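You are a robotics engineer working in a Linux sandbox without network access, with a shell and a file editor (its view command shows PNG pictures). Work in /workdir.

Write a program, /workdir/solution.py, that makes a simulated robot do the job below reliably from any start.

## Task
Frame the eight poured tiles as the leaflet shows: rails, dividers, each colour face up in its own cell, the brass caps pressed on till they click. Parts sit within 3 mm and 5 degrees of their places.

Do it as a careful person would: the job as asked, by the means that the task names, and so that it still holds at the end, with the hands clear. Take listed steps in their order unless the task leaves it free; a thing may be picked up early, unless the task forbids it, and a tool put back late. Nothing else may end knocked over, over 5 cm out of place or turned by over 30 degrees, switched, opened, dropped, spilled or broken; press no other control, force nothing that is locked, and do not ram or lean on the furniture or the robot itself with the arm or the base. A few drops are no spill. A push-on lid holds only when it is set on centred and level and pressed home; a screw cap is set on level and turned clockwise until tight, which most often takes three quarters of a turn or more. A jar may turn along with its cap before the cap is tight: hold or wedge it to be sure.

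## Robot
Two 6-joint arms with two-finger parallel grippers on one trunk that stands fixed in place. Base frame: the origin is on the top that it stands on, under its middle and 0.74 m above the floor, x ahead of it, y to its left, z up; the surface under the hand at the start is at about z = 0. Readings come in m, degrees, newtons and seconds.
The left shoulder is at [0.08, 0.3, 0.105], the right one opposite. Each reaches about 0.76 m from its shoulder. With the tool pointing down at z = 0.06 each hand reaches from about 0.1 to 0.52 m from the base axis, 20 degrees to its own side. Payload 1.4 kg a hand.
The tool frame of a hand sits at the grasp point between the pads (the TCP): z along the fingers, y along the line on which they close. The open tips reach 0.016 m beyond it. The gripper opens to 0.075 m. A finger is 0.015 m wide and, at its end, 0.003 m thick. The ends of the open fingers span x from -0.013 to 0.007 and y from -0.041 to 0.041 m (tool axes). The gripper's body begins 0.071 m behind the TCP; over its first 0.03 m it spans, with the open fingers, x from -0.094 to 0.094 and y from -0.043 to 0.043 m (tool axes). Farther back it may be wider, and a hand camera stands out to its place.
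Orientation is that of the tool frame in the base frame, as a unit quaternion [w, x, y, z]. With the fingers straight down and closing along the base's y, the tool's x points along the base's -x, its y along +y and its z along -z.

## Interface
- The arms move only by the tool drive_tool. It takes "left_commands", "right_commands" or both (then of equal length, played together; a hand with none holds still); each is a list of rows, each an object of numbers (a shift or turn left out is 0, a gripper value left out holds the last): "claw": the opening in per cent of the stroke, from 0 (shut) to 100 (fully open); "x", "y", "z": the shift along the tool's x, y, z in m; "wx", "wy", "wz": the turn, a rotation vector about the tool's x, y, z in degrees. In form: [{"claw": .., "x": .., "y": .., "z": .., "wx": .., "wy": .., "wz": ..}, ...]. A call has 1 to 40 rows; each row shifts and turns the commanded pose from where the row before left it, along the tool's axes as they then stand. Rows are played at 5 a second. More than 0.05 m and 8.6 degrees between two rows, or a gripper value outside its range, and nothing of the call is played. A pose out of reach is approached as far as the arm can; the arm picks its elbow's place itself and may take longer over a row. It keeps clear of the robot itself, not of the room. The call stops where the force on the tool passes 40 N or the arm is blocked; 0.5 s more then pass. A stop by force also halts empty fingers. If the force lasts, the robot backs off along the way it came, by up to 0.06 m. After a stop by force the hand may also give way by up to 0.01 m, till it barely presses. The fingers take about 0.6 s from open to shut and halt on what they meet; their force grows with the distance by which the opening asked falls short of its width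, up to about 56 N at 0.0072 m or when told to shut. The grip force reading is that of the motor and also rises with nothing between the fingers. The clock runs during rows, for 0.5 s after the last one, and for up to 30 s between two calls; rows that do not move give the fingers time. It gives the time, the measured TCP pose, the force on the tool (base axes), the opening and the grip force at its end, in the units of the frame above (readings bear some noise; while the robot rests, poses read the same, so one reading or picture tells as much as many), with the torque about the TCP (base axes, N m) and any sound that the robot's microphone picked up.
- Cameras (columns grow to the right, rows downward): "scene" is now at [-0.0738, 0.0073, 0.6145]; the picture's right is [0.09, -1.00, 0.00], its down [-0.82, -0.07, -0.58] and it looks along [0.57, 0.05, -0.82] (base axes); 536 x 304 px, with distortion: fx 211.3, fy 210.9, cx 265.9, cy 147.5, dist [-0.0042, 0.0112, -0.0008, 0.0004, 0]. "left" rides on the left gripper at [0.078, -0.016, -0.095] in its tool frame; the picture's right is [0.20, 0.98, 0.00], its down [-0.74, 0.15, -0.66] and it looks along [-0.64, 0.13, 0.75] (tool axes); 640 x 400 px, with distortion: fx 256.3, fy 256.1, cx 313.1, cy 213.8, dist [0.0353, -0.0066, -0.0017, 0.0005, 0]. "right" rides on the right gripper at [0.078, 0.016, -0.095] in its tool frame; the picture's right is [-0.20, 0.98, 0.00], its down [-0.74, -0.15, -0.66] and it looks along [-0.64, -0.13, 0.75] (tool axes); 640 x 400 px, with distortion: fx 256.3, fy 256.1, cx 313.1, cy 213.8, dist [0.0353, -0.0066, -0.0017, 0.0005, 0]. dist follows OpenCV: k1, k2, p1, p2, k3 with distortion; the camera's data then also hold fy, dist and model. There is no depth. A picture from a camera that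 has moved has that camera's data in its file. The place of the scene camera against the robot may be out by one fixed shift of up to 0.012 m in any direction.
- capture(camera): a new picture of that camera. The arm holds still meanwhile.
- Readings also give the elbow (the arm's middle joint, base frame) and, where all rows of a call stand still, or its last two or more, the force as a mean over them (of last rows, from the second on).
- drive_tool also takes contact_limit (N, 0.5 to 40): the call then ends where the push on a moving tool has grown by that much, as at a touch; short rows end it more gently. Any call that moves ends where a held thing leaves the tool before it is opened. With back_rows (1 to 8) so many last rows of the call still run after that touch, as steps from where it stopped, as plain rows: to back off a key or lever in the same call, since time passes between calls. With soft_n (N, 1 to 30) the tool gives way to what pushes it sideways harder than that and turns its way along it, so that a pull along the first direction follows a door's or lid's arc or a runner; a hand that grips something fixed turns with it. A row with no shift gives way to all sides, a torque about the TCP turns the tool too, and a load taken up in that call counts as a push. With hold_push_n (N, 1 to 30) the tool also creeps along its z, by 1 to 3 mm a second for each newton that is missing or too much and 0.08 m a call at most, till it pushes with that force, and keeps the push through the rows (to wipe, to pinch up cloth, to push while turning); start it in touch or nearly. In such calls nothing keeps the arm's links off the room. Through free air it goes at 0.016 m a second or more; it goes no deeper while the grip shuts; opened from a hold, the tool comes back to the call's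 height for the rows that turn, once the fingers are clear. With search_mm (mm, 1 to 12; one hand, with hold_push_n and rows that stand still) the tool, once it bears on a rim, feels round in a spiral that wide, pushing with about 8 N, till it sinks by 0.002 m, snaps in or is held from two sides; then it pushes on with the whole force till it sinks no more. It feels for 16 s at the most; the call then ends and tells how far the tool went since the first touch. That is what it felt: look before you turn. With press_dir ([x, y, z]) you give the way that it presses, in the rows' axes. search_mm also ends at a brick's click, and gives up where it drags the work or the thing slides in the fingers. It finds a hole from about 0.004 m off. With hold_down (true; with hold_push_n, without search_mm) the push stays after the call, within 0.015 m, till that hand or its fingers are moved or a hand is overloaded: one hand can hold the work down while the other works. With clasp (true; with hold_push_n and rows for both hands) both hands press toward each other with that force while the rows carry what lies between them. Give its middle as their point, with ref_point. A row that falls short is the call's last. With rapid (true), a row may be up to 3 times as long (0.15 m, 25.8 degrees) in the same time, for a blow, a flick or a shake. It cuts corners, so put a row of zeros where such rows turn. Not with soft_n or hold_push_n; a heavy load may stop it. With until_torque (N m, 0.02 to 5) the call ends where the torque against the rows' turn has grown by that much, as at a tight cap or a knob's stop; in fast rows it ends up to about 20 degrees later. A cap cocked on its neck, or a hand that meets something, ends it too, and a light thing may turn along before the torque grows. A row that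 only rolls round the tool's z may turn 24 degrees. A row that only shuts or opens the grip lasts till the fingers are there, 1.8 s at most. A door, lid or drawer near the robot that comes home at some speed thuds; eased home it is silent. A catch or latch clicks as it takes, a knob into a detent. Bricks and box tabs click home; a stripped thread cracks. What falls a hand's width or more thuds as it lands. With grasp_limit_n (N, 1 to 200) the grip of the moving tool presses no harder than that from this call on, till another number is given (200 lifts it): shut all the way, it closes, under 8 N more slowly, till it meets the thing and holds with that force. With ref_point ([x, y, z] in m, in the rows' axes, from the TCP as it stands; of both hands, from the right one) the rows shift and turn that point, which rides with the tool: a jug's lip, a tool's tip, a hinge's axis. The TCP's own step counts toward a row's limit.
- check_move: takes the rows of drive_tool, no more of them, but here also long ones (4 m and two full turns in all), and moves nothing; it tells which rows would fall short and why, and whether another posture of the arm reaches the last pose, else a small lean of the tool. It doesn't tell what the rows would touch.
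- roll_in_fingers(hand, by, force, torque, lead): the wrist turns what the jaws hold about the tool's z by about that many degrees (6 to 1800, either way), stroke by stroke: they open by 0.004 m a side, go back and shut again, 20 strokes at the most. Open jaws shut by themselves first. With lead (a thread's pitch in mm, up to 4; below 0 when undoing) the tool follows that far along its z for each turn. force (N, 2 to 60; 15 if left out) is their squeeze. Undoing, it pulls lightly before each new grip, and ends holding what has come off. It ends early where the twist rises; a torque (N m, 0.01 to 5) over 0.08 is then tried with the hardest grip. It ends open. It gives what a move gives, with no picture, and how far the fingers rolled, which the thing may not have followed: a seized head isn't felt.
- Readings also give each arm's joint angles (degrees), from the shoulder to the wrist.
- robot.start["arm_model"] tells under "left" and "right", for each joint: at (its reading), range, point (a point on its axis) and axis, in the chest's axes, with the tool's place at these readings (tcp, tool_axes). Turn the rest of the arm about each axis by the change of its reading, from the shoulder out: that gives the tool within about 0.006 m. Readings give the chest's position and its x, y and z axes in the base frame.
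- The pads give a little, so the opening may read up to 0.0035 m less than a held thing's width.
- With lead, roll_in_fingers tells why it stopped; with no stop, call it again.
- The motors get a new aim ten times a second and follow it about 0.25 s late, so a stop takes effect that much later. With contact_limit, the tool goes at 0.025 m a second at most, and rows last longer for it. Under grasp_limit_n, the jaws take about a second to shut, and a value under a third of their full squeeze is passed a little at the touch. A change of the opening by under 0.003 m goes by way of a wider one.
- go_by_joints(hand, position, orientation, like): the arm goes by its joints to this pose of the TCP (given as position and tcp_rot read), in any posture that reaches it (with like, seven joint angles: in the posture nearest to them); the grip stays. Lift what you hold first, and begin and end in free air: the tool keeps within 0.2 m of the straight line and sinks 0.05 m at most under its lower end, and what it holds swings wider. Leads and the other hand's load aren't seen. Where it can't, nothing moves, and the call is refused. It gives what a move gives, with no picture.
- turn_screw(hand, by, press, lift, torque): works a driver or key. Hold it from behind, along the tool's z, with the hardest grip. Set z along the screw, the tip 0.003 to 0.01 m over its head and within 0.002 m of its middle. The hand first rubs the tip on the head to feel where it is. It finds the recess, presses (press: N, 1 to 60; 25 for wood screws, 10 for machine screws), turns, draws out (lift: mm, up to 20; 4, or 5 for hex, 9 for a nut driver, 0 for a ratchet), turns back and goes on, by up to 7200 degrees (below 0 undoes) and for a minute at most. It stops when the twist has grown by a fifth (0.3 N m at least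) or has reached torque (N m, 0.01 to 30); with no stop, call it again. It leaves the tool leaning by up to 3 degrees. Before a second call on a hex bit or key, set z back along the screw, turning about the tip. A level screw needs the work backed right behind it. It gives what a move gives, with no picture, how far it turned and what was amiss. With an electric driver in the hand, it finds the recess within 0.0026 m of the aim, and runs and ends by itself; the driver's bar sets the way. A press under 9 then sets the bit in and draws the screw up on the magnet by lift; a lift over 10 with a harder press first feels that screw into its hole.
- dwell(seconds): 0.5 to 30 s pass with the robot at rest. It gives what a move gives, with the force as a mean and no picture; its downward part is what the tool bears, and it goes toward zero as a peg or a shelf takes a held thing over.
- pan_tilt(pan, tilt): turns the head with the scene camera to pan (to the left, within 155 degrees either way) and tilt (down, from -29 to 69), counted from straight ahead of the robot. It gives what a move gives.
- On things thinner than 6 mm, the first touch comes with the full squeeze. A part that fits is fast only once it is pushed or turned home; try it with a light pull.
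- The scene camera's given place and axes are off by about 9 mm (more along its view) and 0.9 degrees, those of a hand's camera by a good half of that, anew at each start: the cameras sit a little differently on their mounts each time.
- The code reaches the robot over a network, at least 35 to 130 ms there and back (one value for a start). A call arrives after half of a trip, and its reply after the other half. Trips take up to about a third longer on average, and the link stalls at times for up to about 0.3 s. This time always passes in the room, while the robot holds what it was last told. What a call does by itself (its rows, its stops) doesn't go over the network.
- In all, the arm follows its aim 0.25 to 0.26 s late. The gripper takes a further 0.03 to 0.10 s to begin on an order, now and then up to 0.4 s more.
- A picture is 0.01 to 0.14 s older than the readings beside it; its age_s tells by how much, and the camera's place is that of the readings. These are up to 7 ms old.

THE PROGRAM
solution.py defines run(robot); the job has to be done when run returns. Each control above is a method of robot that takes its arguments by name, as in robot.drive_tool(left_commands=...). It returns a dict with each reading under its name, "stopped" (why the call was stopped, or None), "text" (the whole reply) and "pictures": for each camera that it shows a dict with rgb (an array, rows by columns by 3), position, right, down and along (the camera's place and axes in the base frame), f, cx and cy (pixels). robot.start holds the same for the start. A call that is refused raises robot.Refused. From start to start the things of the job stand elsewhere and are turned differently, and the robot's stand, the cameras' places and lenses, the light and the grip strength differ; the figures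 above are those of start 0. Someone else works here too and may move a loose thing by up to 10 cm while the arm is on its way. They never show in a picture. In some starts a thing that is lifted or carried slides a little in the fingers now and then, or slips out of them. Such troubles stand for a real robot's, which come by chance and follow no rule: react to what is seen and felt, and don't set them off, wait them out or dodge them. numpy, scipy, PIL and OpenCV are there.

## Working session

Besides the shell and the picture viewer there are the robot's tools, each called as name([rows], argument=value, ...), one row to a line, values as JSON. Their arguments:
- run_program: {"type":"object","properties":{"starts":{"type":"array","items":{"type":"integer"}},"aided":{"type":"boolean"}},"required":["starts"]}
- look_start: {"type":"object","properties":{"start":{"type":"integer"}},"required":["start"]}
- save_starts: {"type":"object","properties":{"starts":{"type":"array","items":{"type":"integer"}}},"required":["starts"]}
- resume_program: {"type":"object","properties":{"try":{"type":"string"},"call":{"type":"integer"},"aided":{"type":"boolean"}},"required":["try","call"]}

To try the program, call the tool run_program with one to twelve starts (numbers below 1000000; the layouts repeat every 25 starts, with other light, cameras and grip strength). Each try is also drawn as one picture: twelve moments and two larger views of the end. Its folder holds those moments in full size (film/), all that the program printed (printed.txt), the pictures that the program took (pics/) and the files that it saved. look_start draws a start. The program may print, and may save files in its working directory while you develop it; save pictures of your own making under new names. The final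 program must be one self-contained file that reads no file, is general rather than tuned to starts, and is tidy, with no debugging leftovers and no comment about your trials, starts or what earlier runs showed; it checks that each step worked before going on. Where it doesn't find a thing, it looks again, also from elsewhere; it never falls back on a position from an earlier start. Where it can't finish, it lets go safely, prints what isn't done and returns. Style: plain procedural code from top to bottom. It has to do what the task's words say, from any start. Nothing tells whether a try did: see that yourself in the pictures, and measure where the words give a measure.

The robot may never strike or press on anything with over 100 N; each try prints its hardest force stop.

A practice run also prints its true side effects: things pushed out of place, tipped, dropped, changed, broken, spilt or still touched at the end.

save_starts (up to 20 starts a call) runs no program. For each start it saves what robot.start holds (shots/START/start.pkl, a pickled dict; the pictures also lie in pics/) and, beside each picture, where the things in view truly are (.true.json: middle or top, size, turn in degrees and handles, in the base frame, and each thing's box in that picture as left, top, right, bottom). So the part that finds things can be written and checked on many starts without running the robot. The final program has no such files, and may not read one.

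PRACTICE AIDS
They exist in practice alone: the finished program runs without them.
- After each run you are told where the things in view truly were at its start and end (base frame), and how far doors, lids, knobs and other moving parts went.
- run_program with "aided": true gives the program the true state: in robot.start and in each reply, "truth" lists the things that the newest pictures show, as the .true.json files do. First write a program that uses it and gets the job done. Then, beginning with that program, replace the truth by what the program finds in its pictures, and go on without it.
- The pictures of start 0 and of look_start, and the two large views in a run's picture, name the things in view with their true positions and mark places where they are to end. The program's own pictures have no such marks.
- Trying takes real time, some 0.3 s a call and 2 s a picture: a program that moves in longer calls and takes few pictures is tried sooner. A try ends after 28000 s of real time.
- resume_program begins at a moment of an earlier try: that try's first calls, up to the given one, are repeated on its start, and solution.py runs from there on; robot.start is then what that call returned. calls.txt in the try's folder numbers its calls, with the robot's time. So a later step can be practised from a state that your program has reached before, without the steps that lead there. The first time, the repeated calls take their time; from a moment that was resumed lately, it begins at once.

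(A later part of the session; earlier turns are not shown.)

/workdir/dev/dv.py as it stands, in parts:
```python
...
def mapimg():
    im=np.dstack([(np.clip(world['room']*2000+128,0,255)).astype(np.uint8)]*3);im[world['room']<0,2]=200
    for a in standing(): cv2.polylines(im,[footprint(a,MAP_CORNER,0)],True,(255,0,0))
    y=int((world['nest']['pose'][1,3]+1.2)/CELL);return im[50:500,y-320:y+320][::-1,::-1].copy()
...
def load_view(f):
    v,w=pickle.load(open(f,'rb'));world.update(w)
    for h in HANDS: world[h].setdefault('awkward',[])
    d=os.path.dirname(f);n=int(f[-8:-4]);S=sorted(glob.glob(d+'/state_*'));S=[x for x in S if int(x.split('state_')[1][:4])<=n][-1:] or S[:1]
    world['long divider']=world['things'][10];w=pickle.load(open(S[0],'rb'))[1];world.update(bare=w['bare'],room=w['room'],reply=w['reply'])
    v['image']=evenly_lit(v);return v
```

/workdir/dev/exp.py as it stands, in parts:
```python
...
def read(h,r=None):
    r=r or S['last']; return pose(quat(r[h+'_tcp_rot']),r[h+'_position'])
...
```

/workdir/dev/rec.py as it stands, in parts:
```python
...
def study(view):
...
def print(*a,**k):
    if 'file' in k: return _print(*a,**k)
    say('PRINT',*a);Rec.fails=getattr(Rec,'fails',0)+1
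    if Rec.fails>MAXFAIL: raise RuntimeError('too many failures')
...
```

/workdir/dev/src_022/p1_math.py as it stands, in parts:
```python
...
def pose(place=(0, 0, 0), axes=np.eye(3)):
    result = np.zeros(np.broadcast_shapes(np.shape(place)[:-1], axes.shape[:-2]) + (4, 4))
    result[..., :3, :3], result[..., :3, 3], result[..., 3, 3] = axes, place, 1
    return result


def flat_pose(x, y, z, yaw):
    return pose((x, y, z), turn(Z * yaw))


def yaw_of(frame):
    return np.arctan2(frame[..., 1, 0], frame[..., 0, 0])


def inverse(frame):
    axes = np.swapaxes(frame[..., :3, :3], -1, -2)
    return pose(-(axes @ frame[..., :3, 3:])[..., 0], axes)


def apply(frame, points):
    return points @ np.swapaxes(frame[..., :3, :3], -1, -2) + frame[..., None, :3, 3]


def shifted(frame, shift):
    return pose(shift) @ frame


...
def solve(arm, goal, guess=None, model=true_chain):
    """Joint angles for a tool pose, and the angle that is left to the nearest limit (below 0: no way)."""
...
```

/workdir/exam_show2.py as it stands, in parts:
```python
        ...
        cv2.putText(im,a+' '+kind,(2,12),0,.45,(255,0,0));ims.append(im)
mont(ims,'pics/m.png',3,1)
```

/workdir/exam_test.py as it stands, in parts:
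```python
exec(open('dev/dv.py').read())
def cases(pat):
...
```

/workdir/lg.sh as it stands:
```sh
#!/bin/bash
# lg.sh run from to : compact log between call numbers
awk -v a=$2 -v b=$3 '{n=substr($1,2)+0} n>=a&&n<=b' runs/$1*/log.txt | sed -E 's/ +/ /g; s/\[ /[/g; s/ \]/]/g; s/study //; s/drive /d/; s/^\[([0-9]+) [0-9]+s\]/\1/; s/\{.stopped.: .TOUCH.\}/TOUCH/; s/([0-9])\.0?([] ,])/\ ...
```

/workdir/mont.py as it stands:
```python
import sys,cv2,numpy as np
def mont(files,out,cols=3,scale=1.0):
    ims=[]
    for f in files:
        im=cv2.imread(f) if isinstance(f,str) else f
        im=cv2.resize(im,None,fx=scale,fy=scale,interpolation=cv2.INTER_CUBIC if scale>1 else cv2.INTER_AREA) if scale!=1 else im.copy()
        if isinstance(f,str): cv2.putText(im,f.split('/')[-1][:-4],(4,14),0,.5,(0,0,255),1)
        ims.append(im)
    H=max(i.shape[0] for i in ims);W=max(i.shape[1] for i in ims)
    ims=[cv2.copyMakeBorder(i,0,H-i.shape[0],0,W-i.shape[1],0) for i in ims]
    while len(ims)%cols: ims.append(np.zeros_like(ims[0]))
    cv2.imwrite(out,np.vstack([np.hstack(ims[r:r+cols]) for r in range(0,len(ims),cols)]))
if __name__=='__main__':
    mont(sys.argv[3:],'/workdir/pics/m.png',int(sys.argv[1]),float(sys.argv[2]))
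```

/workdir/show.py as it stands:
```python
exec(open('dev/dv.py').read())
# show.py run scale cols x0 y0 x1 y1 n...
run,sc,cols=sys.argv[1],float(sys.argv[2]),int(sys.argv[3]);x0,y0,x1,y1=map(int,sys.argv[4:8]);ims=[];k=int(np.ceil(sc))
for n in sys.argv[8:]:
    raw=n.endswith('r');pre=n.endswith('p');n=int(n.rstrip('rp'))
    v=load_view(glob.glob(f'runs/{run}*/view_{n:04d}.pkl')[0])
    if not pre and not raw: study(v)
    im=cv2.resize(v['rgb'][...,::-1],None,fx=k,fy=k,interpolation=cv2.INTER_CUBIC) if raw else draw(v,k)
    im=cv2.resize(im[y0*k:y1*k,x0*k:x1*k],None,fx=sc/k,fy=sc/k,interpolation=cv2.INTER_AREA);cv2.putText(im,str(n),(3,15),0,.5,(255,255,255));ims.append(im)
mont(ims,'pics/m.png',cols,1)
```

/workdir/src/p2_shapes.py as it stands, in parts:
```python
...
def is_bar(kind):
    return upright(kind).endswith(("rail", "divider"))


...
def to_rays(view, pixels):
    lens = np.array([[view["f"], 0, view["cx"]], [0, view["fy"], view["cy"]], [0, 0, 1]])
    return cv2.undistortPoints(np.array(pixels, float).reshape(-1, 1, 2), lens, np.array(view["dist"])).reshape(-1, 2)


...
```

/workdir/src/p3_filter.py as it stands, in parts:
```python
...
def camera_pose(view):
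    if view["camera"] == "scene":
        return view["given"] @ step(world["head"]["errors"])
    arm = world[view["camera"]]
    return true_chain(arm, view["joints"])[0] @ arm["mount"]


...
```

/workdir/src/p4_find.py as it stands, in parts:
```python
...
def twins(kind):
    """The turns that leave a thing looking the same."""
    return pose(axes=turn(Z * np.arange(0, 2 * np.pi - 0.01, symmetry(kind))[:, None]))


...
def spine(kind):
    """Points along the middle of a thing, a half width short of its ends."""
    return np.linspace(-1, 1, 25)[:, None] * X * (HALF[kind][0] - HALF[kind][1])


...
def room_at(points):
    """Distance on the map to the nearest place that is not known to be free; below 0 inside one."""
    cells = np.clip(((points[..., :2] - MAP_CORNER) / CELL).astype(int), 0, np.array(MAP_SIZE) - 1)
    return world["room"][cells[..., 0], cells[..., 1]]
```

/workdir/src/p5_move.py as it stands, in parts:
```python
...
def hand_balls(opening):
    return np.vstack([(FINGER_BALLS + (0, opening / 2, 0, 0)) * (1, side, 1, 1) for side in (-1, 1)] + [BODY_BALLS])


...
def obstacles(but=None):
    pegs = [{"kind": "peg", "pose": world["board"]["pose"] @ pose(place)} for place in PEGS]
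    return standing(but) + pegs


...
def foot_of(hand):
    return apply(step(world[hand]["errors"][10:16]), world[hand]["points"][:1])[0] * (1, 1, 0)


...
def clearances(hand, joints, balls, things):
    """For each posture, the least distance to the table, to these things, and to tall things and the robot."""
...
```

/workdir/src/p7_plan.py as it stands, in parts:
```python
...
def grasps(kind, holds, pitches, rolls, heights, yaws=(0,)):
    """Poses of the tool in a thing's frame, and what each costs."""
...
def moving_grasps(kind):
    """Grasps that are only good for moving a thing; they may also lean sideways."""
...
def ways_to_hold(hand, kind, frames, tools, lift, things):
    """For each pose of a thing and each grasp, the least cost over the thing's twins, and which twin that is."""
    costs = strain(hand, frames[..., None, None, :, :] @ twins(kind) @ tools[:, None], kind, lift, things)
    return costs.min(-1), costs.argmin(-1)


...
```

```bash
cd /workdir; for r in 145 168 172 ; do echo "#### $r"; ./lg.sh 026_start$r 0 9999 200 | grep -E "PRINT|real|SITS False|UNMATCHED|ADJUST|MAKEROOM|FINAL|EXAMINED|SEARCH|PUT|plan .*R |NONE|PEER" | head -80; done
```

```text
#### 145
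113 PRINT Trying again: the short rail is not under the fingers
114 SEARCH short rail [196.44 -187.51 6]
122 EXAMINED True short rail [260 -202 6] tilt 0 from [259 -202] [([0.244, -0.212, 0.006], 153, 0)]
227 plan cap [434 -390] NONE 
227 PEER [433.68 -389.93 6.5]
229 plan cap [434 -390] NONE 
229 PEER [433.68 -389.93 6.5]
233 plan cap [435 -391] NONE 
233 PEER [435.39 -390.77 6.5]
237 plan cap [435 -391] NONE 
237 PEER [435.34 -390.79 6.5]
239 MAKEROOM cap
239 plan cap [435 -391] NONE 
239 plan cap [435 -391] rR c15.4 p45 r-18 [436 -280 7]
239 plan long divider [361 -273] rR c2.6 p10 [258 -172 5]
250 PUT long divider 1 [258 -172 5]
256 plan cap [435 -391] rR c15.4 p45 r-18 [465 -291 7]
259 PRINT Trying again: the cap is not where it was
259 SEARCH cap [435.33 -390.85 6.5]
273 EXAMINED True cap on its side [364 -379 15] tilt 8 from [409 -384] []
273 plan cap on its side [364 -379] NONE [319 468 8]
273 PEER [364.37 -378.91 15.17]
277 plan cap on its side [364 -379] rR c12.4 p41 r18 [548 -197 8]
282 r UNMATCHED 0.27 cam 0 
282 PRINT Trying again: the cap on its side is not where it was
282 SEARCH cap on its side [364.37 -378.91 15.17]
290 EXAMINED True cap on its side [356 -382 7] tilt 14 from [369 -382] []
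290 plan cap on its side [356 -382] NONE [123 -457 8]
290 PEER [356.12 -381.75 6.95]
293 plan cap on its side [356 -382] rR c10.8 p28 r18 [204 -132 8]
297 r UNMATCHED 0.32 cam 0 
297 PRINT Trying again: the cap on its side is not where it was
297 SEARCH cap on its side [356.18 -381.89 7.21]
305 EXAMINED True cap on its side [356 -382 7] tilt 12 from [371 -384] []
305 plan cap on its side [356 -382] rR c10.6 p28 r18 [322 -254 8]
308 r UNMATCHED 0.42 cam 0 
308 PRINT Trying again: the cap on its side is not where it was
308 SEARCH cap on its side [356.13 -382.06 6.77]
316 EXAMINED True cap on its side [356 -382 7] tilt 15 from [369 -384] []
316 plan cap on its side [356 -382] NONE [26 143 8]
316 PEER [355.78 -382.3 7.46]
318 plan cap on its side [356 -382] NONE [24 126 8]
318 PEER [355.78 -382.3 7.46]
320 plan cap on its side [356 -382] NONE [541 459 8]
320 PEER [355.78 -382.3 7.46]
323 plan cap on its side [356 -382] rR c10.7 p28 r18 [323 -295 8]
325 PRINT Trying again: no clear way for the right arm
325 plan cap on its side [356 -382] rR c10.5 p28 r18 [325 -296 8]
328 r UNMATCHED 0.51 cam 0 
328 PRINT Trying again: the cap on its side is not where it was
328 SEARCH cap on its side [355.97 -382.25 7.47]
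336 EXAMINED True cap on its side [357 -383 6] tilt 15 from [369 -384] []
336 plan cap on its side [357 -383] NONE [558 485 8]
336 PEER [356.84 -382.59 6.17]
340 plan cap on its side [357 -383] NONE [207 147 8]
340 PEER [356.82 -382.57 6.19]
344 plan cap on its side [356 -383] rR c11.2 p33 r18 [533 -258 8]
347 r UNMATCHED 0.34 cam 0 
347 PRINT Trying again: the cap on its side is not where it was
347 SEARCH cap on its side [356.47 -382.61 5.95]
355 EXAMINED True cap on its side [367 -381 11] tilt 6 from [369 -384] []
355 plan cap on its side [367 -381] NONE [374 538 8]
355 PEER [367.27 -381.32 11.48]
360 plan cap on its side [367 -381] rR c8.3 p39 r-10 [665 -323 8]
365 r UNMATCHED 0.13 cam 0 
365 PRINT Trying again: the cap on its side is not where it was
365 real 2655.06453537941
#### 168
28 SEARCH cap [0 0 0]
36 EXAMINED True cap [186 85 7] tilt 1 from [172 67] [([0.188, 0.18, 0.007], 156, 0)]
36 SEARCH short divider [0 0 0]
45 EXAMINED True short divider on its side [280 245 6] tilt 1 from [279 242] [([0.438, 0.058, 0.005], -54, 0)]
45 SEARCH red [0 0 0]
55 EXAMINED False red [0 0 0] tilt 0 from [0 0] []
64 EXAMINED False red [0 0 0] tilt 0 from [341 385] []
70 EXAMINED False red [0 0 0] tilt 0 from [372 509] []
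86 EXAMINED True red [94 602 8] tilt 1 from [106 555] [([0.093, 0.594, 0.01], 174, 0)]
458 ADJUST long divider 1.6
485 plan short divider on its side [280 245] NONE [168 -159 6]
485 PEER [280.25 245.1 5.91]
488 plan short divider on its side [280 245] NONE [265 25 6]
488 PEER [280.25 245.1 5.91]
491 plan short divider on its side [280 245] NONE [205 -74 6]
491 PEER [280.25 245.11 5.91]
493 plan short divider on its side [280 245] NONE [54 773 6]
493 PEER [280.25 245.12 5.91]
496 MAKEROOM short divider on its side
496 plan short divider on its side [280 245] NONE [625 -102 6]
496 plan short divider on its side [280 245] NONE [558 -19 6]
496 plan short divider on its side [280 245] NONE [175 71 6]
496 PRINT Trying again: there is no way to take the short divider on its side
496 ADJUST long divider 1.1
528 SEARCH short divider on its side [280.25 245.12 5.91]
536 EXAMINED False short divider on its side [280 245 6] tilt 2 from [550 259] [([0.598, 0.092, 0.005], 42, 0)]
542 EXAMINED False short divider on its side [280 245 6] tilt 2 from [550 239] [([0.598, 0.092, 0.005], 42, 0)]
550 EXAMINED True short divider [281 251 9] tilt 16 from [280 245] [([0.438, 0.058, 0.005], -54, 0)]
582 ADJUST long divider 1.5
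637 plan short divider [602 99] lR c4.9 p-15 r10 [478 151 5]
648 PUT short divider 1 [478 151 5]
739 PRINT Trying again: the long divider has shifted
740 PUT short divider 1 [501 211 5]
746 ADJUST long divider 1.5
763 SEARCH short divider [499.67 210.94 5]
771 EXAMINED True short divider [499 207 5] tilt 0 from [498 207] [([0.497, 0.201, 0.005], 115, 0)]
799 plan short divider [281 251] NONE 
799 PEER [280.61 250.95 9.39]
801 plan short divider [281 251] NONE 
801 PEER [281.25 251.14 10.11]
804 plan short divider [281 251] NONE 
804 PEER [281.27 251.09 10.12]
806 plan short divider [281 251] NONE 
806 PEER [281.26 251.1 10.11]
809 MAKEROOM short divider
809 plan short divider [281 251] NONE 
809 plan short divider [281 251] NONE 
809 plan short divider [281 251] NONE 
809 PRINT Trying again: there is no way to take the short divider
809 SEARCH short divider [281.3 251.12 10.15]
823 EXAMINED False short divider [281 251 10] tilt 16 from [550 267] [([0.362, 0.259, 0.018], -180, 0)]
835 EXAMINED True short divider [552 289 8] tilt 37 from [550 239] [([0.362, 0.259, 0.018], -180, 0)]
835 plan short divider [552 289] lR c9.4 p10 r10 [506 186 5]
838 PRINT Trying again: the short divider is not where it was
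838 SEARCH short divider [552.22 288.8 7.62]
846 EXAMINED False short divider [552 289 8] tilt 37 from [552 237] [([0.362, 0.259, 0.018], -180, 0)]
858 EXAMINED False short divider [552 289 8] tilt 37 from [598 169] [([0.362, 0.259, 0.018], -180, 0)]
866 EXAMINED False short divider [552 289 8] tilt 37 from [552 289] [([0.362, 0.259, 0.018], -180, 0)]
874 EXAMINED False short divider [552 289 8] tilt 37 from [552 313] [([0.362, 0.259, 0.018], -180, 0)]
880 EXAMINED False short divider [552 289 8] tilt 37 from [592 185] [([0.362, 0.259, 0.018], -180, 0)]
888 EXAMINED True short divider [573 -116 7] tilt 4 from [572 -117] [([0.569, -0.122, 0.005], 46, 0)]
888 plan short divider [573 -116] NONE 
888 PEER [572.69 -115.96 6.72]
890 l UNMATCHED 0.52 cam 0 
890 plan short divider [573 -116] NONE 
890 PEER [572.69 -115.96 6.72]
894 plan short divider [573 -116] NONE 
894 PEER [572.69 -115.96 6.72]
897 plan short divider [572 -116] NONE 
897 PEER [572.28 -116.14 6.41]
899 MAKEROOM short divider
899 plan short divider [572 -116] NONE 
899 plan short divider [572 -116] NONE 
899 plan short divider [572 -116] NONE 
899 PRINT Trying again: there is no way to take the short divider
899 SEARCH short divider [572.36 -116.11 6.23]
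907 EXAMINED False short divider [572 -116 6] tilt 4 from [576 -115] [([0.569, -0.122, 0.005], 46, 0)]
923 EXAMINED True short divider [574 -120 4] tilt 3 from [578 -165] [([0.569, -0.122, 0.005], 46, 0)]
923 plan short divider [574 -120] NONE 
923 PEER [574.27 -120.1 4.39]
#### 172
28 SEARCH cap [0 0 0]
38 EXAMINED False cap [0 0 0] tilt 0 from [-59 235] []
50 EXAMINED False cap [0 0 0] tilt 0 from [0 0] []
64 EXAMINED True cap on its side [330 -390 6] tilt 5 from [339 -385] []
210 plan cap on its side [330 -391] NONE [612 491 8]
210 PEER [329.53 -390.73 6.27]
213 plan cap on its side [330 -391] NONE [551 509 8]
213 PEER [329.51 -390.72 6.27]
216 plan cap on its side [329 -391] NONE [113 -488 8]
216 PEER [329.46 -390.66 6.28]
220 plan cap on its side [329 -391] NONE [671 506 8]
220 PEER [329.45 -390.66 6.29]
224 MAKEROOM cap on its side
224 plan cap on its side [330 -391] NONE [438 483 8]
224 plan cap on its side [330 -391] NONE [610 497 8]
224 plan cap on its side [330 -391] NONE [643 -453 8]
224 PRINT Trying again: there is no way to take the cap on its side
224 SEARCH cap on its side [329.5 -390.8 6.27]
236 r UNMATCHED 0.47 cam 0 
238 EXAMINED True cap [682 -206 6] tilt 4 from [653 -213] []
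446 PRINT Trying again: the long divider has shifted
447 PUT short divider 1 [275 -164 5]
453 ADJUST long divider 1.6
474 SEARCH short divider [274.09 -164.57 5]
482 EXAMINED True short divider [273 -164 5] tilt 1 from [273 -165] [([0.277, -0.16, 0.005], -174, 0)]
506 plan short divider [525 -362] rR c9.4 p-15 [400 -228 5]
512 PRINT Trying again: the short divider is not under the fingers
513 SEARCH short divider [524.78 -362.3 4.99]
521 EXAMINED True short divider [520 -385 6] tilt 2 from [523 -385] [([0.526, -0.379, 0.005], -97, 0)]
521 plan short divider [520 -385] NONE 
521 PEER [520.36 -385.42 6.44]
523 plan short divider [520 -386] NONE 
523 PEER [520.25 -385.55 6.34]
525 plan short divider [521 -385] NONE 
525 PEER [520.53 -385.42 6.53]
529 plan short divider [521 -385] NONE 
529 PEER [520.79 -385.14 6.29]
533 MAKEROOM short divider
533 plan short divider [521 -385] NONE 
533 plan short divider [521 -385] NONE 
533 plan short divider [521 -385] NONE 
533 PRINT Trying again: there is no way to take the short divider
533 SEARCH short divider [520.84 -385.05 6.24]
541 EXAMINED True short divider [522 -386 4] tilt 2 from [523 -383] [([0.526, -0.379, 0.005], -97, 0)]
541 plan short divider [522 -386] NONE 
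541 PEER [522.1 -385.55 4.05]
543 plan short divider [522 -385] NONE 
543 PEER [522.19 -385.43 4.11]
545 plan short divider [522 -385] NONE 
545 PEER [522.03 -385.43 4.2]
547 plan short divider [522 -385] NONE 
547 PEER [522.04 -385.47 4.25]
549 MAKEROOM short divider
549 plan short divider [522 -385] NONE 
549 plan short divider [522 -385] NONE 
549 plan short divider [522 -385] NONE 
549 PRINT Trying again: there is no way to take the short divider
549 SEARCH short divider [522.03 -385.44 4.24]
557 EXAMINED True short divider [521 -385 5] tilt 2 from [523 -383] [([0.526, -0.379, 0.005], -97, 0)]
557 plan short divider [521 -385] NONE 
557 PEER [521.35 -385.28 4.93]
559 plan short divider [522 -385] NONE 
559 PEER [521.57 -385.27 5]
561 plan short divider [522 -385] NONE 
561 PEER [521.57 -385.27 5]
563 plan short divider [522 -385] NONE 
563 PEER [521.75 -384.93 4.85]
565 MAKEROOM short divider
565 plan short divider [522 -385] NONE 
565 plan short divider [522 -385] NONE 
565 plan short divider [522 -385] NONE 
565 PRINT Trying again: there is no way to take the short divider
565 SEARCH short divider [521.69 -384.95 4.96]
573 EXAMINED True short divider [522 -386 4] tilt 3 from [521 -383] [([0.526, -0.379, 0.005], -97, 0)]
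573 plan short divider [522 -386] NONE 
573 PEER [522.08 -385.63 3.61]
575 plan short divider [522 -386] NONE 
575 PEER [522.08 -385.63 3.61]
578 plan short divider [522 -386] NONE 
578 PEER [522.37 -385.7 4.1]
```

```bash
cd /workdir; export OPENBLAS_NUM_THREADS=1; cat > t.py <<'E'
exec(open('dev/dv.py').read())
ims=[]
for r in (126,137,138,145,168,172):
    world.update(pickle.load(open(glob.glob(f'runs/026_start{r}/state_*end.pkl')[0],'rb'))[1])
    im=mapimg();cv2.putText(im,str(r),(3,25),0,.8,(0,255,255));ims.append(cv2.resize(im,(640,450)))
mont(ims,'pics/m.png',2,1)
ims=[]
for r in (126,137,138,145,168,172):
    f=sorted(glob.glob(f'runs/026_start{r}/pics/*scene.png'))[1];ims.append(cv2.resize(cv2.imread(f),None,fx=1.5,fy=1.5,interpolation=cv2.INTER_CUBIC))
mont(ims,'pics/m2.png',2,1)
E
python3 t.py
```

```text
(no output)
```

View /workdir/pics/m.png

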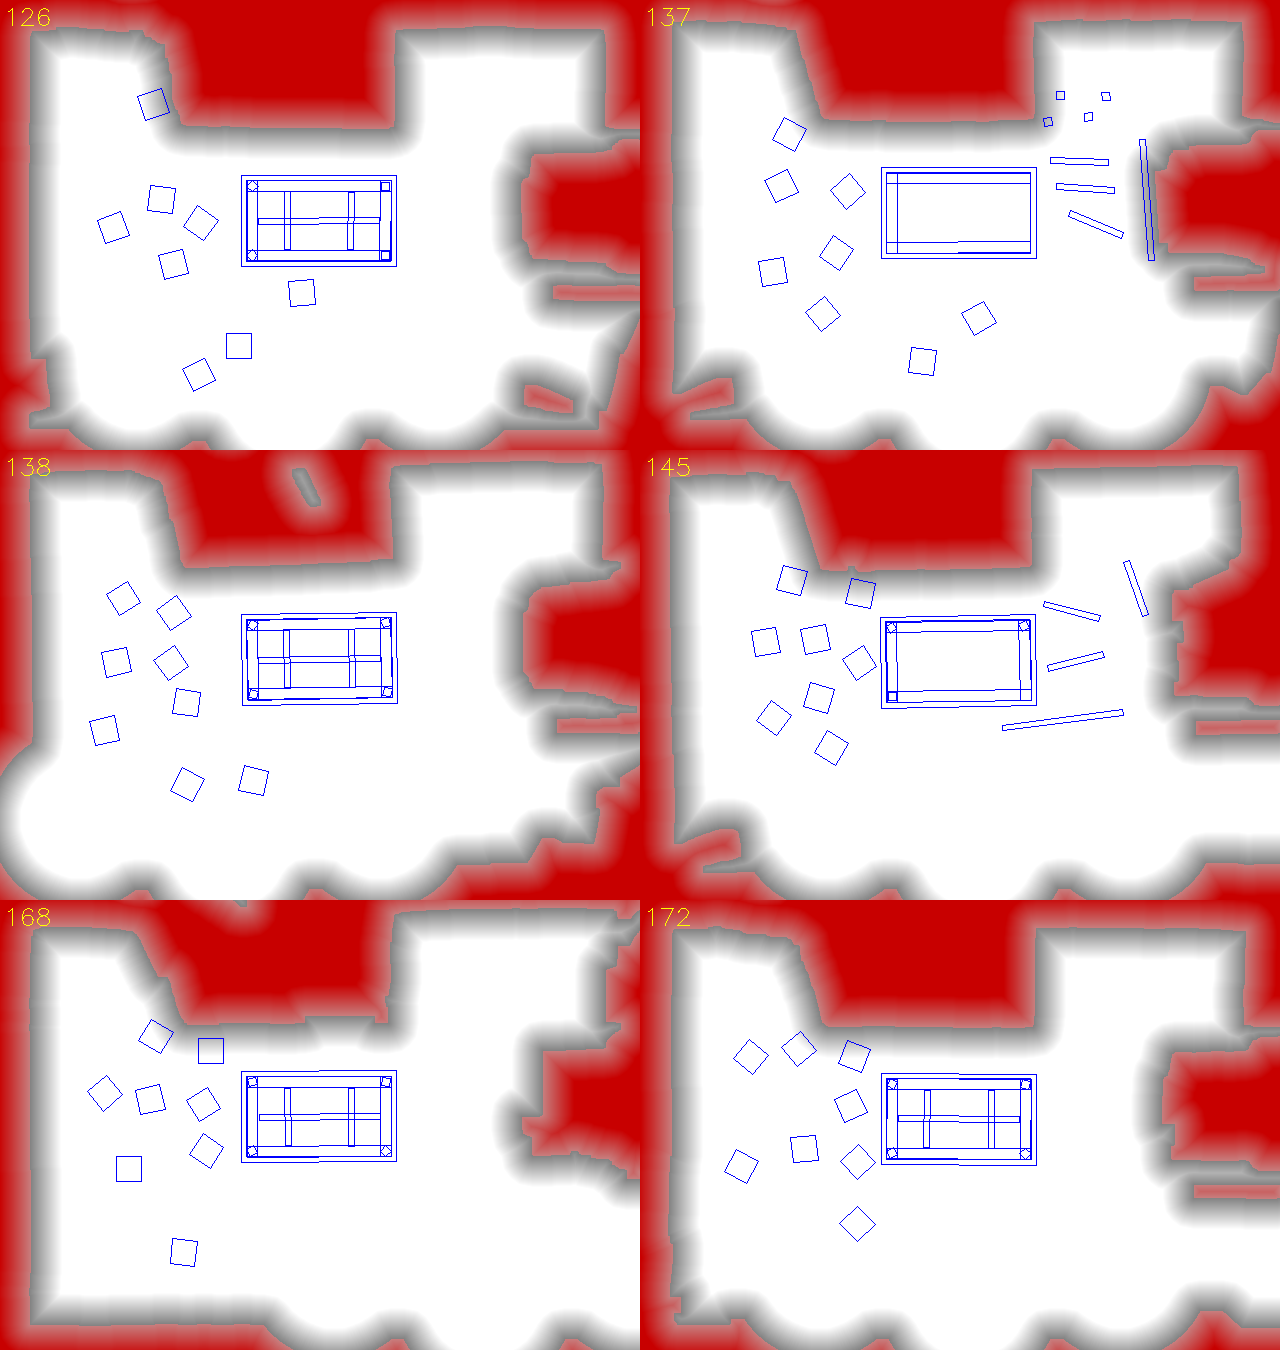

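View /workdir/pics/m2.png

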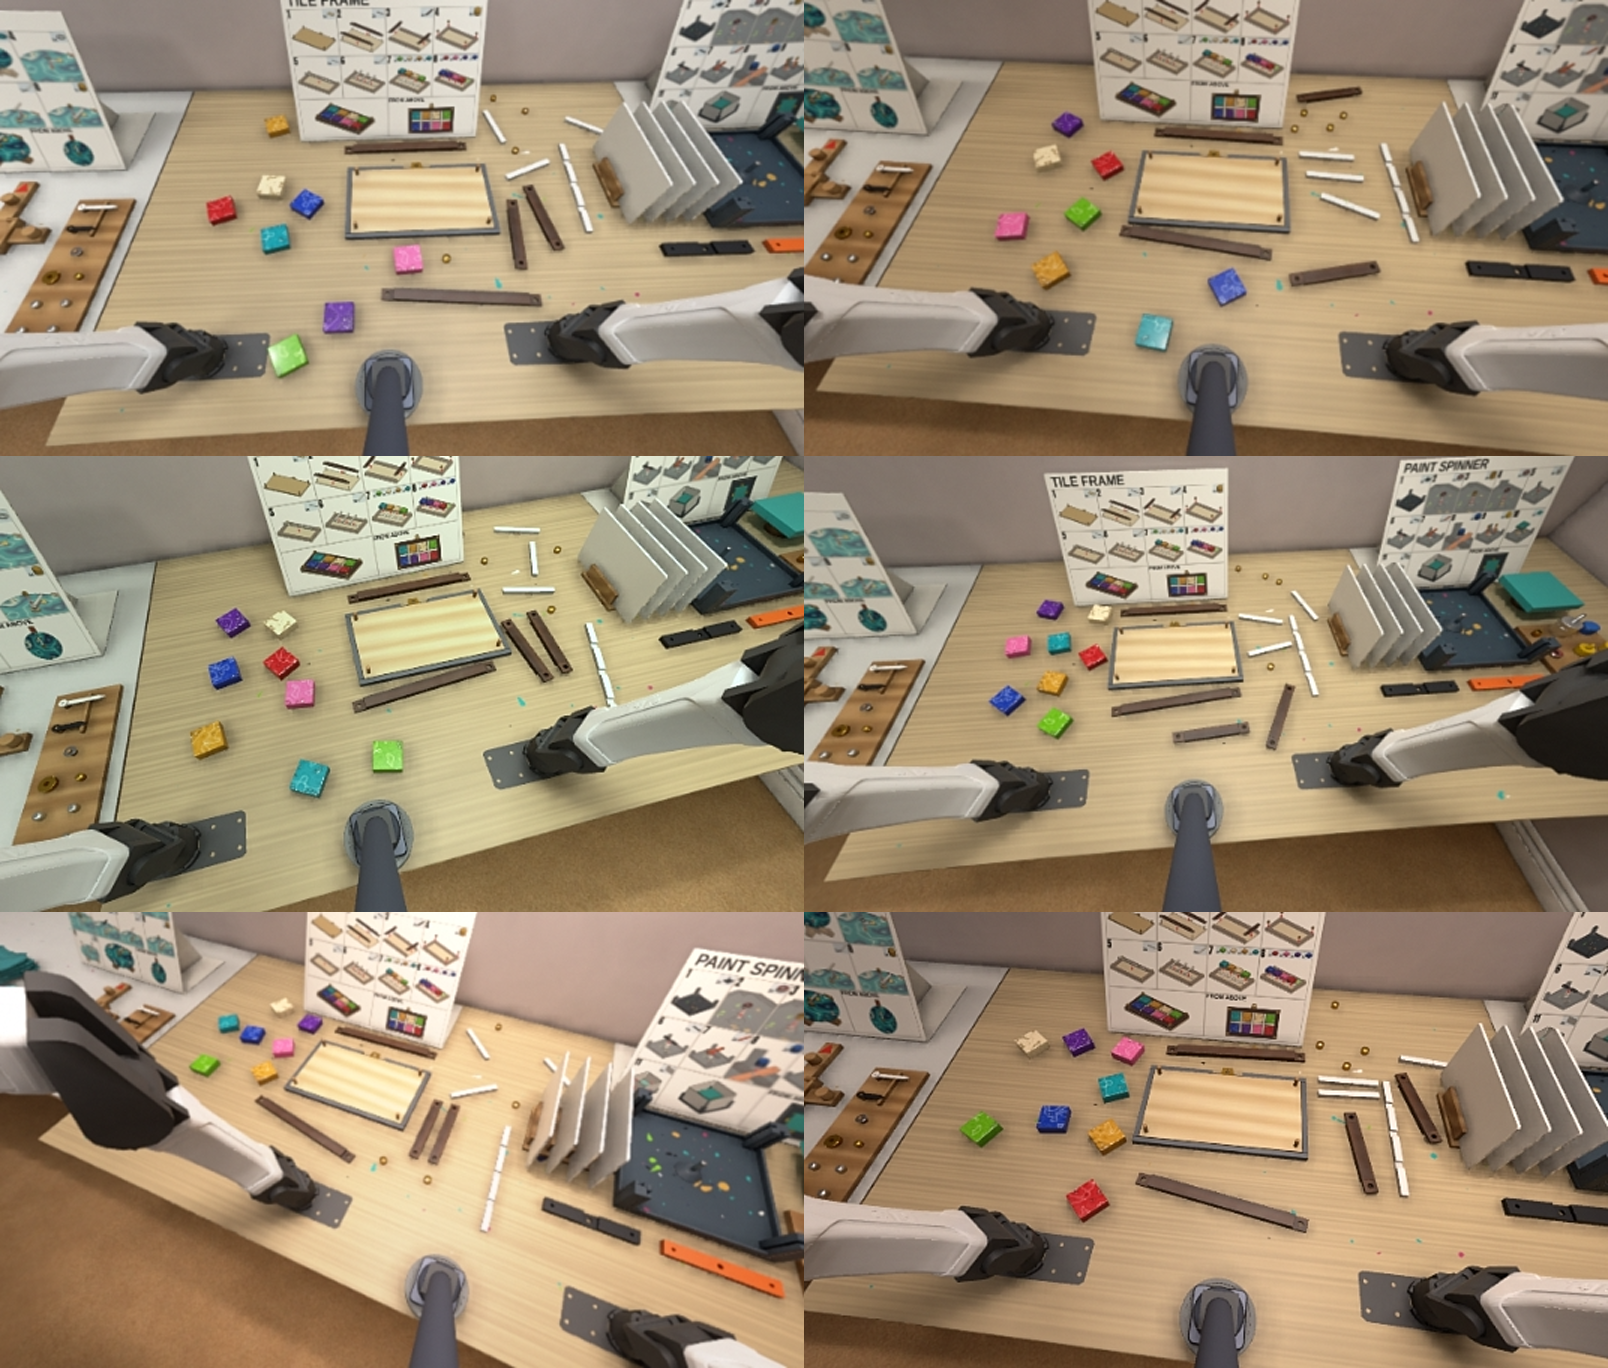

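```bash
cd /workdir; export OPENBLAS_NUM_THREADS=1; cat > t.py <<'E'
exec(open('dev/dv.py').read())
def why(t,hand,tools,costs,tag):
    k=t['kind'];F=(t['pose']@twins(k)@tools[:,None]).reshape(-1,4,4)
    j,room=solve(world[hand],np.stack([F,shifted(F,Z*.008)]));c=clearances(hand,j[0],hand_balls(2*(HALF[k][1]+FINGER_GAP)),obstacles(t))
    room=room.min(0)/DEG;ok=room>1.5
    s=ways_to_hold(hand,k,t['pose'],tools,.008,obstacles(t))[0]+costs
    print('  ',tag,hand,'ik ok',ok.sum(),'best room',room.max().round(1),*([f'near {c[1][ok].max()*1000:.1f} around {c[2][ok].max()*1000:.1f}'] if ok.any() else []),'cost',s.min().round(1))
for r,k in ((126,'short divider'),(137,'short rail'),(138,'short divider'),(168,'short divider'),(172,'short divider'),(145,'cap')):
    S=glob.glob(f'runs/026_start{r}/state_*end.pkl')[0] if r!=145 else sorted(glob.glob('runs/026_start145/state_0227*'))[0]
    world.update(pickle.load(open(S,'rb'))[1])
    for t in world['things']:
        if t['kind']==k and t['state']!='set':
            t['state']='loose';t['pose']=flat_pose(*t['pose'][:2,3],HALF[k][2],yaw_of(t['pose']));d=t['pose'][:3,3]-foot_of('right')
            print(r,k,t['pose'][:2,3]*1000,'dist',np.linalg.norm(d).round(3),'rel yaw',round((yaw_of(t['pose'])-np.arctan2(d[1],d[0]))/DEG%180),'room',room_at(apply(t['pose'],spine(k)))[::6]*1000)
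            why(t,'right',*moving_grasps(k),'now')
            if is_bar(k):
              for y in (20,35,50):
                L=HALF[k][0]/MM
                T,C=zip(*[(pose(X*h*MM)@grasps(k,[0],PITCHES,(0,-10,10),[2],(-y,y))[0],grasps(k,[0],PITCHES,(0,-10,10),[2],(-y,y))[1]) for h in (-L+14,-L/2,0,L/2,L-14)])
                why(t,'right',np.concatenate(T),np.concatenate(C),f'yaw {y}')
E
python3 t.py
```

```text
126 short divider [ 556.13 -502.82] dist 0.536 rel yaw 77 room [ 34.    50.    66.    83.15 103.09]
   now right ik ok 168 best room 14.4 near 308.6 around -45.0 cost inf
   yaw 20 right ik ok 116 best room 17.7 near 315.5 around -19.2 cost inf
   yaw 35 right ik ok 152 best room 21.4 near 306.5 around 12.0 cost 4.8
   yaw 50 right ik ok 183 best room 23.7 near 314.0 around 14.4 cost 4.9
137 short rail [ 674.18 -241.87] dist 0.6 rel yaw 99 room [69.97 77.58 84.   86.   52.  ]
   now right ik ok 0 best room -57.3 cost inf
   yaw 20 right ik ok 11 best room 6.5 near 19.5 around 45.0 cost 4.6
   yaw 35 right ik ok 38 best room 12.5 near 29.9 around 63.0 cost 2.6
   yaw 50 right ik ok 76 best room 15.7 near 48.5 around 67.9 cost 2.0
138 short divider [ 653.73 -501.58] dist 0.606 rel yaw 92 room [135.43 130.   124.   114.   106.  ]
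   now right ik ok 0 best room -57.3 cost inf
   yaw 20 right ik ok 0 best room 1.0 cost inf
   yaw 35 right ik ok 32 best room 10.1 near 224.4 around 53.2 cost 3.3
   yaw 50 right ik ok 69 best room 13.9 near 222.3 around 64.1 cost 2.3
168 short divider [ 573.9  -117.22] dist 0.549 rel yaw 27 room [ 41.58  60.    76.    97.54 119.09]
   now right ik ok 223 best room 25.9 near 326.3 around -41.0 cost inf
   yaw 20 right ik ok 174 best room 26.3 near 327.2 around -15.0 cost inf
   yaw 35 right ik ok 154 best room 26.2 near 329.0 around -19.0 cost inf
   yaw 50 right ik ok 126 best room 26.1 near 331.1 around 1.2 cost 5.9
172 short divider [ 521.85 -385.56] dist 0.47 rel yaw 93 room [20.   24.   35.97 55.57 78.7 ]
   now right ik ok 314 best room 20.6 near 279.7 around -17.6 cost inf
   yaw 20 right ik ok 298 best room 23.1 near 295.7 around 33.9 cost 1.6
   yaw 35 right ik ok 314 best room 26.7 near 293.1 around 27.9 cost 2.4
   yaw 50 right ik ok 304 best room 28.9 near 291.0 around 23.9 cost 2.6
145 cap [ 433.68 -389.93] dist 0.349 rel yaw 16 room [20. 20. 20. 20. 20.]
   now right ik ok 841 best room 36.0 near 56.4 around -8.0 cost inf
```

```bash
cd /workdir; export OPENBLAS_NUM_THREADS=1; python3 show.py 026_start145 1 2 0 0 640 400 229p 233p 259p 269r 271r 273r; cp pics/m.png pics/m2.png; python3 show.py 026_start172 1 2 0 0 640 400 60r 62r 64r 510 512 517r 519r 521r
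```

```text
Traceback (most recent call last):
  File "/workdir/show.py", line 6, in <module>
    v=load_view(glob.glob(f'runs/{run}*/view_{n:04d}.pkl')[0])
                ~~~~~~~~~~~~~~~~~~~~~~~~~~~~~~~~~~~~~~~~~~^^^
IndexError: list index out of range
```

```bash
cd /workdir; export OPENBLAS_NUM_THREADS=1; ./lg.sh 026_start172 500 530 | grep -E "^[0-9]+ [lrs] " | cut -c1-60 | tr '\n' ';'; python3 show.py 026_start172 1 2 0 0 640 400 60r 62r 64r 517r 519r 521r
```

```text
501 r 0.97 cam 0.2 held 74:1.00:0.92 slid [-0.2 -0.1 -0.1] o;506 r 0.94 cam 1 ;509 r 0.86 cam 0.1 ;512 r 0.91 cam 0.2 ;515 r 0.97 cam 1 ;517 r 1.00 cam 0.2 ;519 r 0.00 cam 0 ;521 r 0.00 cam 0 ;523 r 0.63 cam 0.2 ;525 r 0.87 cam 0.4 ;529 l 0.85 cam 0.6 ;
```

View /workdir/pics/m2.png

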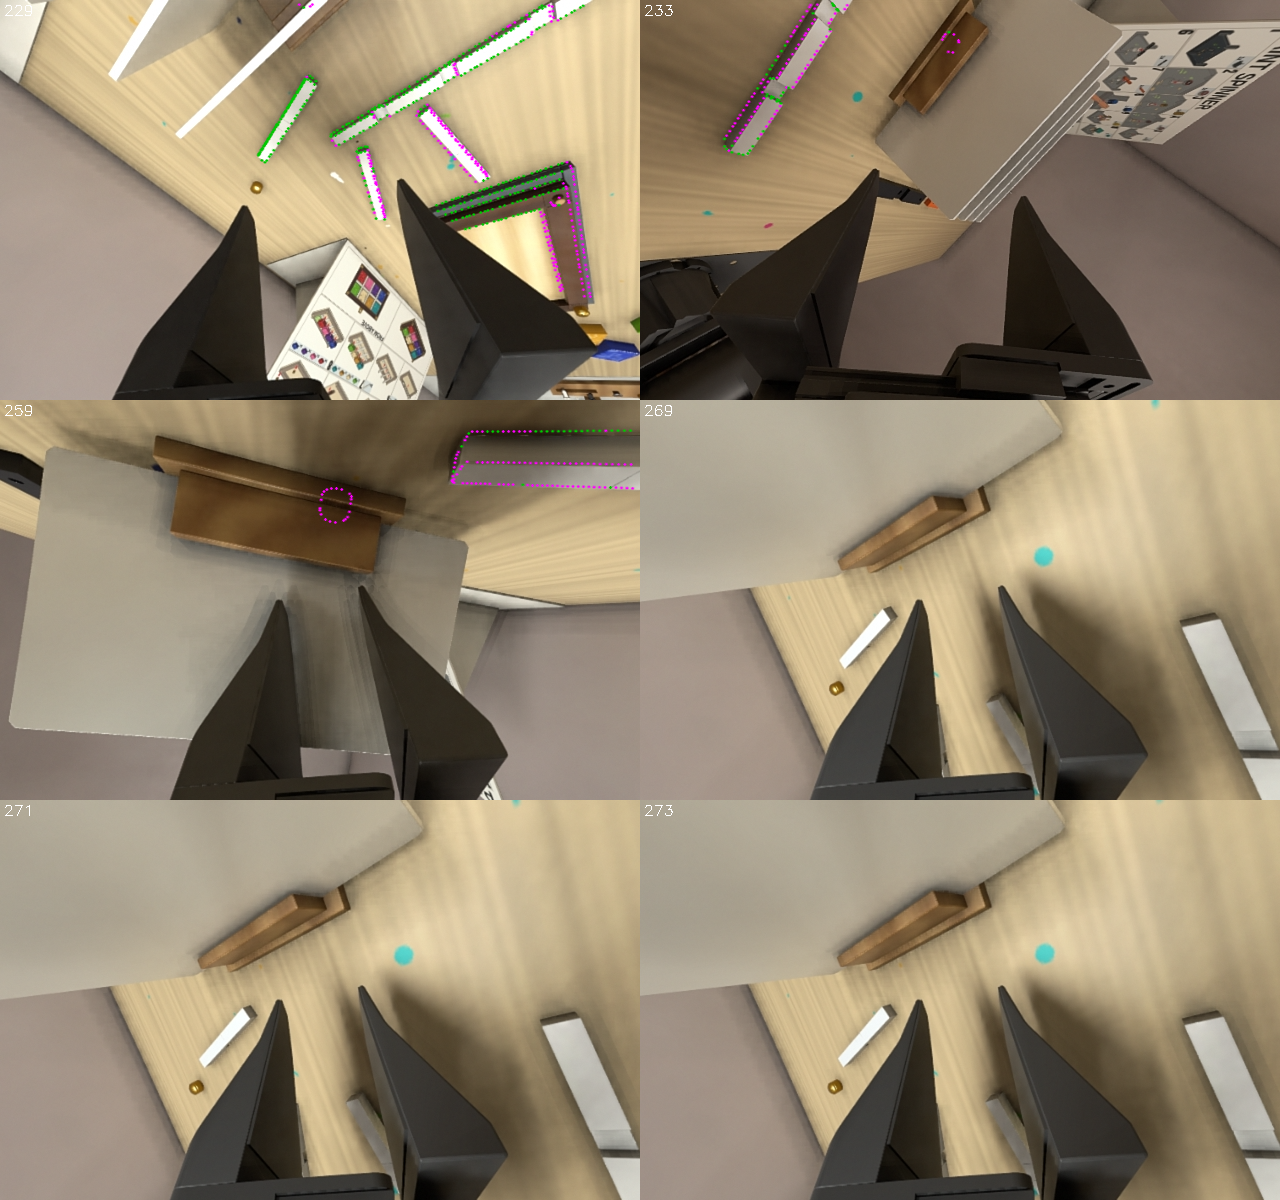

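```bash
cd /workdir; export OPENBLAS_NUM_THREADS=1; cat > t.py <<'E'
exec(open('dev/dv.py').read())
def ray(n,px):
    v=load_view(f'runs/026_start145/view_{n:04d}.pkl');study(v);C=inverse(world['nest']['pose'])@camera_pose(v)
    return C[:3,3]+Z*.0057,np.c_[to_rays(v,px),np.ones(len(px))]@C[:3,:3].T
def tri(*obs):
    A=np.zeros((3,3));b=np.zeros(3);R=[]
    for n,p in obs:
        o,d=ray(n,[p]);d=d[0]/np.linalg.norm(d[0]);M=np.eye(3)-np.outer(d,d);A+=M;b+=M@o;R.append((M,o))
    P=np.linalg.solve(A,b);return np.round(P*1000),[round(np.linalg.norm(M@(P-o))*1000,1) for M,o in R]
print('card low near',tri((259,(47,47)),(233,(235,132)),(269,(424,32))))
print('card top near',tri((259,(9,324)),(233,(315,218))))
print('card top far',tri((229,(179,135)),(233,(482,33))))
o,d=ray(259,[(467,141),(47,47),(9,324),(156,36),(404,100),(171,131),(372,173)]);
print(o)
for y in (-.41,-.42,-.43,-.44): print(y,np.round((o+d*((y-o[1])/d[:,1])[:,None])*1000).tolist())
print('base',tri((259,(156,36)),(269,(343,87))),tri((259,(171,131)),(269,(293,96))))
E
python3 t.py
```

```text
card low near (array([ -79., -424.,    8.]), [np.float64(3.9), np.float64(6.1), np.float64(3.3)])
card top near (array([ -81., -433.,  138.]), [np.float64(0.2), np.float64(0.2)])
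card top far (array([ 132., -420.,  139.]), [np.float64(1.0), np.float64(1.0)])
[ 0.03 -0.29  0.07]
-0.41 [[119.0, -410.0, 17.0], [-68.0, -410.0, 18.0], [-63.0, -410.0, 127.0], [-31.0, -410.0, 2.0], [83.0, -410.0, 4.0], [-19.0, -410.0, 40.0], [73.0, -410.0, 42.0]]
-0.42 [[127.0, -420.0, 12.0], [-76.0, -420.0, 13.0], [-71.0, -420.0, 132.0], [-36.0, -420.0, -3.0], [87.0, -420.0, -2.0], [-23.0, -420.0, 38.0], [76.0, -420.0, 39.0]]
-0.43 [[134.0, -430.0, 8.0], [-85.0, -430.0, 9.0], [-79.0, -430.0, 137.0], [-41.0, -430.0, -9.0], [92.0, -430.0, -7.0], [-27.0, -430.0, 36.0], [80.0, -430.0, 37.0]]
-0.44 [[142.0, -440.0, 4.0], [-93.0, -440.0, 4.0], [-87.0, -440.0, 141.0], [-46.0, -440.0, -15.0], [96.0, -440.0, -13.0], [-31.0, -440.0, 33.0], [83.0, -440.0, 35.0]]
base (array([ -35., -425.,   -3.]), [np.float64(3.7), np.float64(3.7)]) (array([ -24., -424.,   38.]), [np.float64(1.2), np.float64(1.2)])
```

View /workdir/pics/m.png

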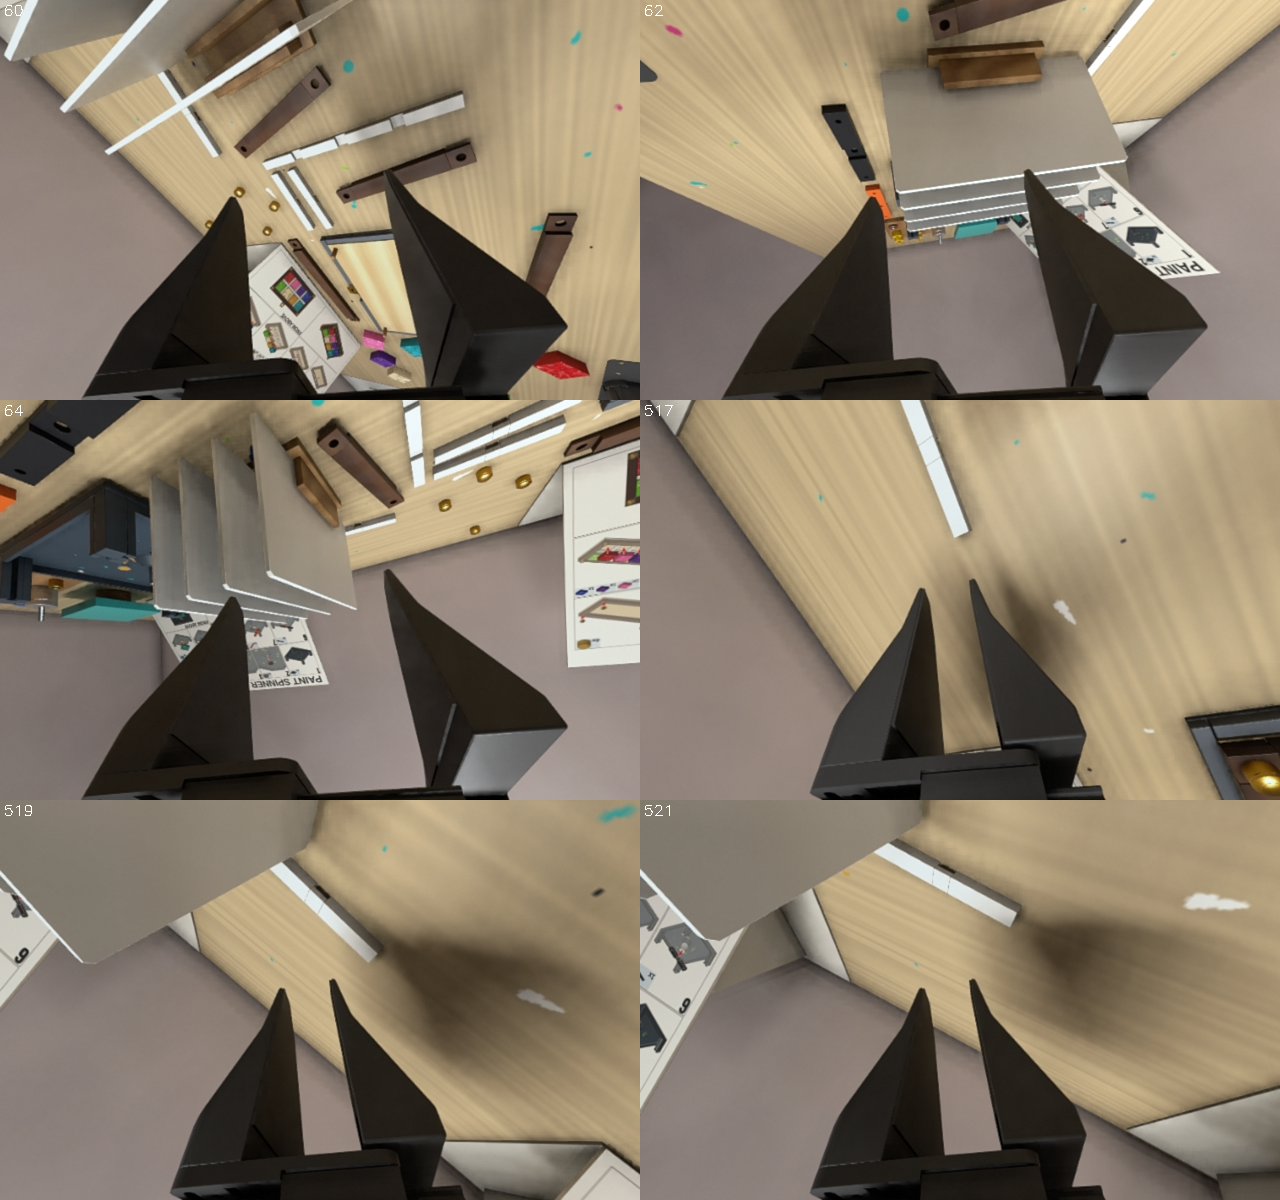

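```bash
cd /workdir; export OPENBLAS_NUM_THREADS=1; cat > t.py <<'E'
exec(open('dev/dv.py').read())
V={}
def ray(n,px):
    if n not in V:
        v=load_view(f'runs/026_start172/view_{n:04d}.pkl');study(v);V[n]=v,inverse(world['nest']['pose'])@camera_pose(v)
    v,C=V[n]
    return C[:3,3]+Z*.0057,np.c_[to_rays(v,px),np.ones(len(px))]@C[:3,:3].T
def tri(*obs):
    A=np.zeros((3,3));b=np.zeros(3);R=[]
    for n,p in obs:
        o,d=ray(n,[p]);d=d[0]/np.linalg.norm(d[0]);M=np.eye(3)-np.outer(d,d);A+=M;b+=M@o;R.append((M,o))
    P=np.linalg.solve(A,b);return np.round(P*1000),[round(float(np.linalg.norm(M@(P-o)))*1000,1) for M,o in R]
print('1 top far',tri((60,(107,152)),(64,(355,208)),(62,(486,159))))
print('2 top far',tri((60,(63,108)),(64,(330,213))))
print('1 top near',tri((64,(268,172)),(62,(257,191))))
print('2 top near',tri((64,(224,186)),(62,(263,208))))
print('3 top near',tri((64,(190,200)),(62,(268,221))))
print('4 top near',tri((64,(157,207)),(62,(273,230))))
print('1 low near',tri((64,(245,12)),(62,(241,72))))
print('base low near',tri((64,(294,37)),(62,(287,48))),'low far',tri((64,(343,121)),(62,(404,41))))
print('lip top near',tri((64,(298,58)),(62,(304,85))),'far',tri((64,(336,125)),(62,(400,77))))
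print([V[n][1][:3,3] for n in V])
E
python3 t.py; python3 show.py 026_start172 4 2 250 10 430 140 62r 64r; cp pics/m.png pics/m2.png;  python3 show.py 026_start172 4 1 130 0 360 130 60r
```

```text
1 top far (array([ 133., -421.,  139.]), [0.7, 0.8, 0.6])
2 top far (array([ 129., -461.,  139.]), [0.9, 0.9])
1 top near (array([ -82., -422.,  138.]), [0.2, 0.2])
2 top near (array([ -81., -463.,  138.]), [0.0, 0.0])
3 top near (array([ -79., -503.,  140.]), [0.5, 0.5])
4 top near (array([ -76., -549.,  138.]), [0.3, 0.3])
1 low near (array([ -81., -427.,    5.]), [1.2, 1.2])
base low near (array([ -33., -410.,   -2.]), [0.7, 0.7]) low far (array([  77., -399.,   26.]), [9.7, 9.7])
lip top near (array([ -26., -416.,   24.]), [9.8, 9.8]) far (array([  75., -415.,   37.]), [0.8, 0.8])
[array([-0.14, -0.42,  0.27]), array([-0.23, -0.32,  0.19]), array([-0.07, -0.22,  0.23])]
```

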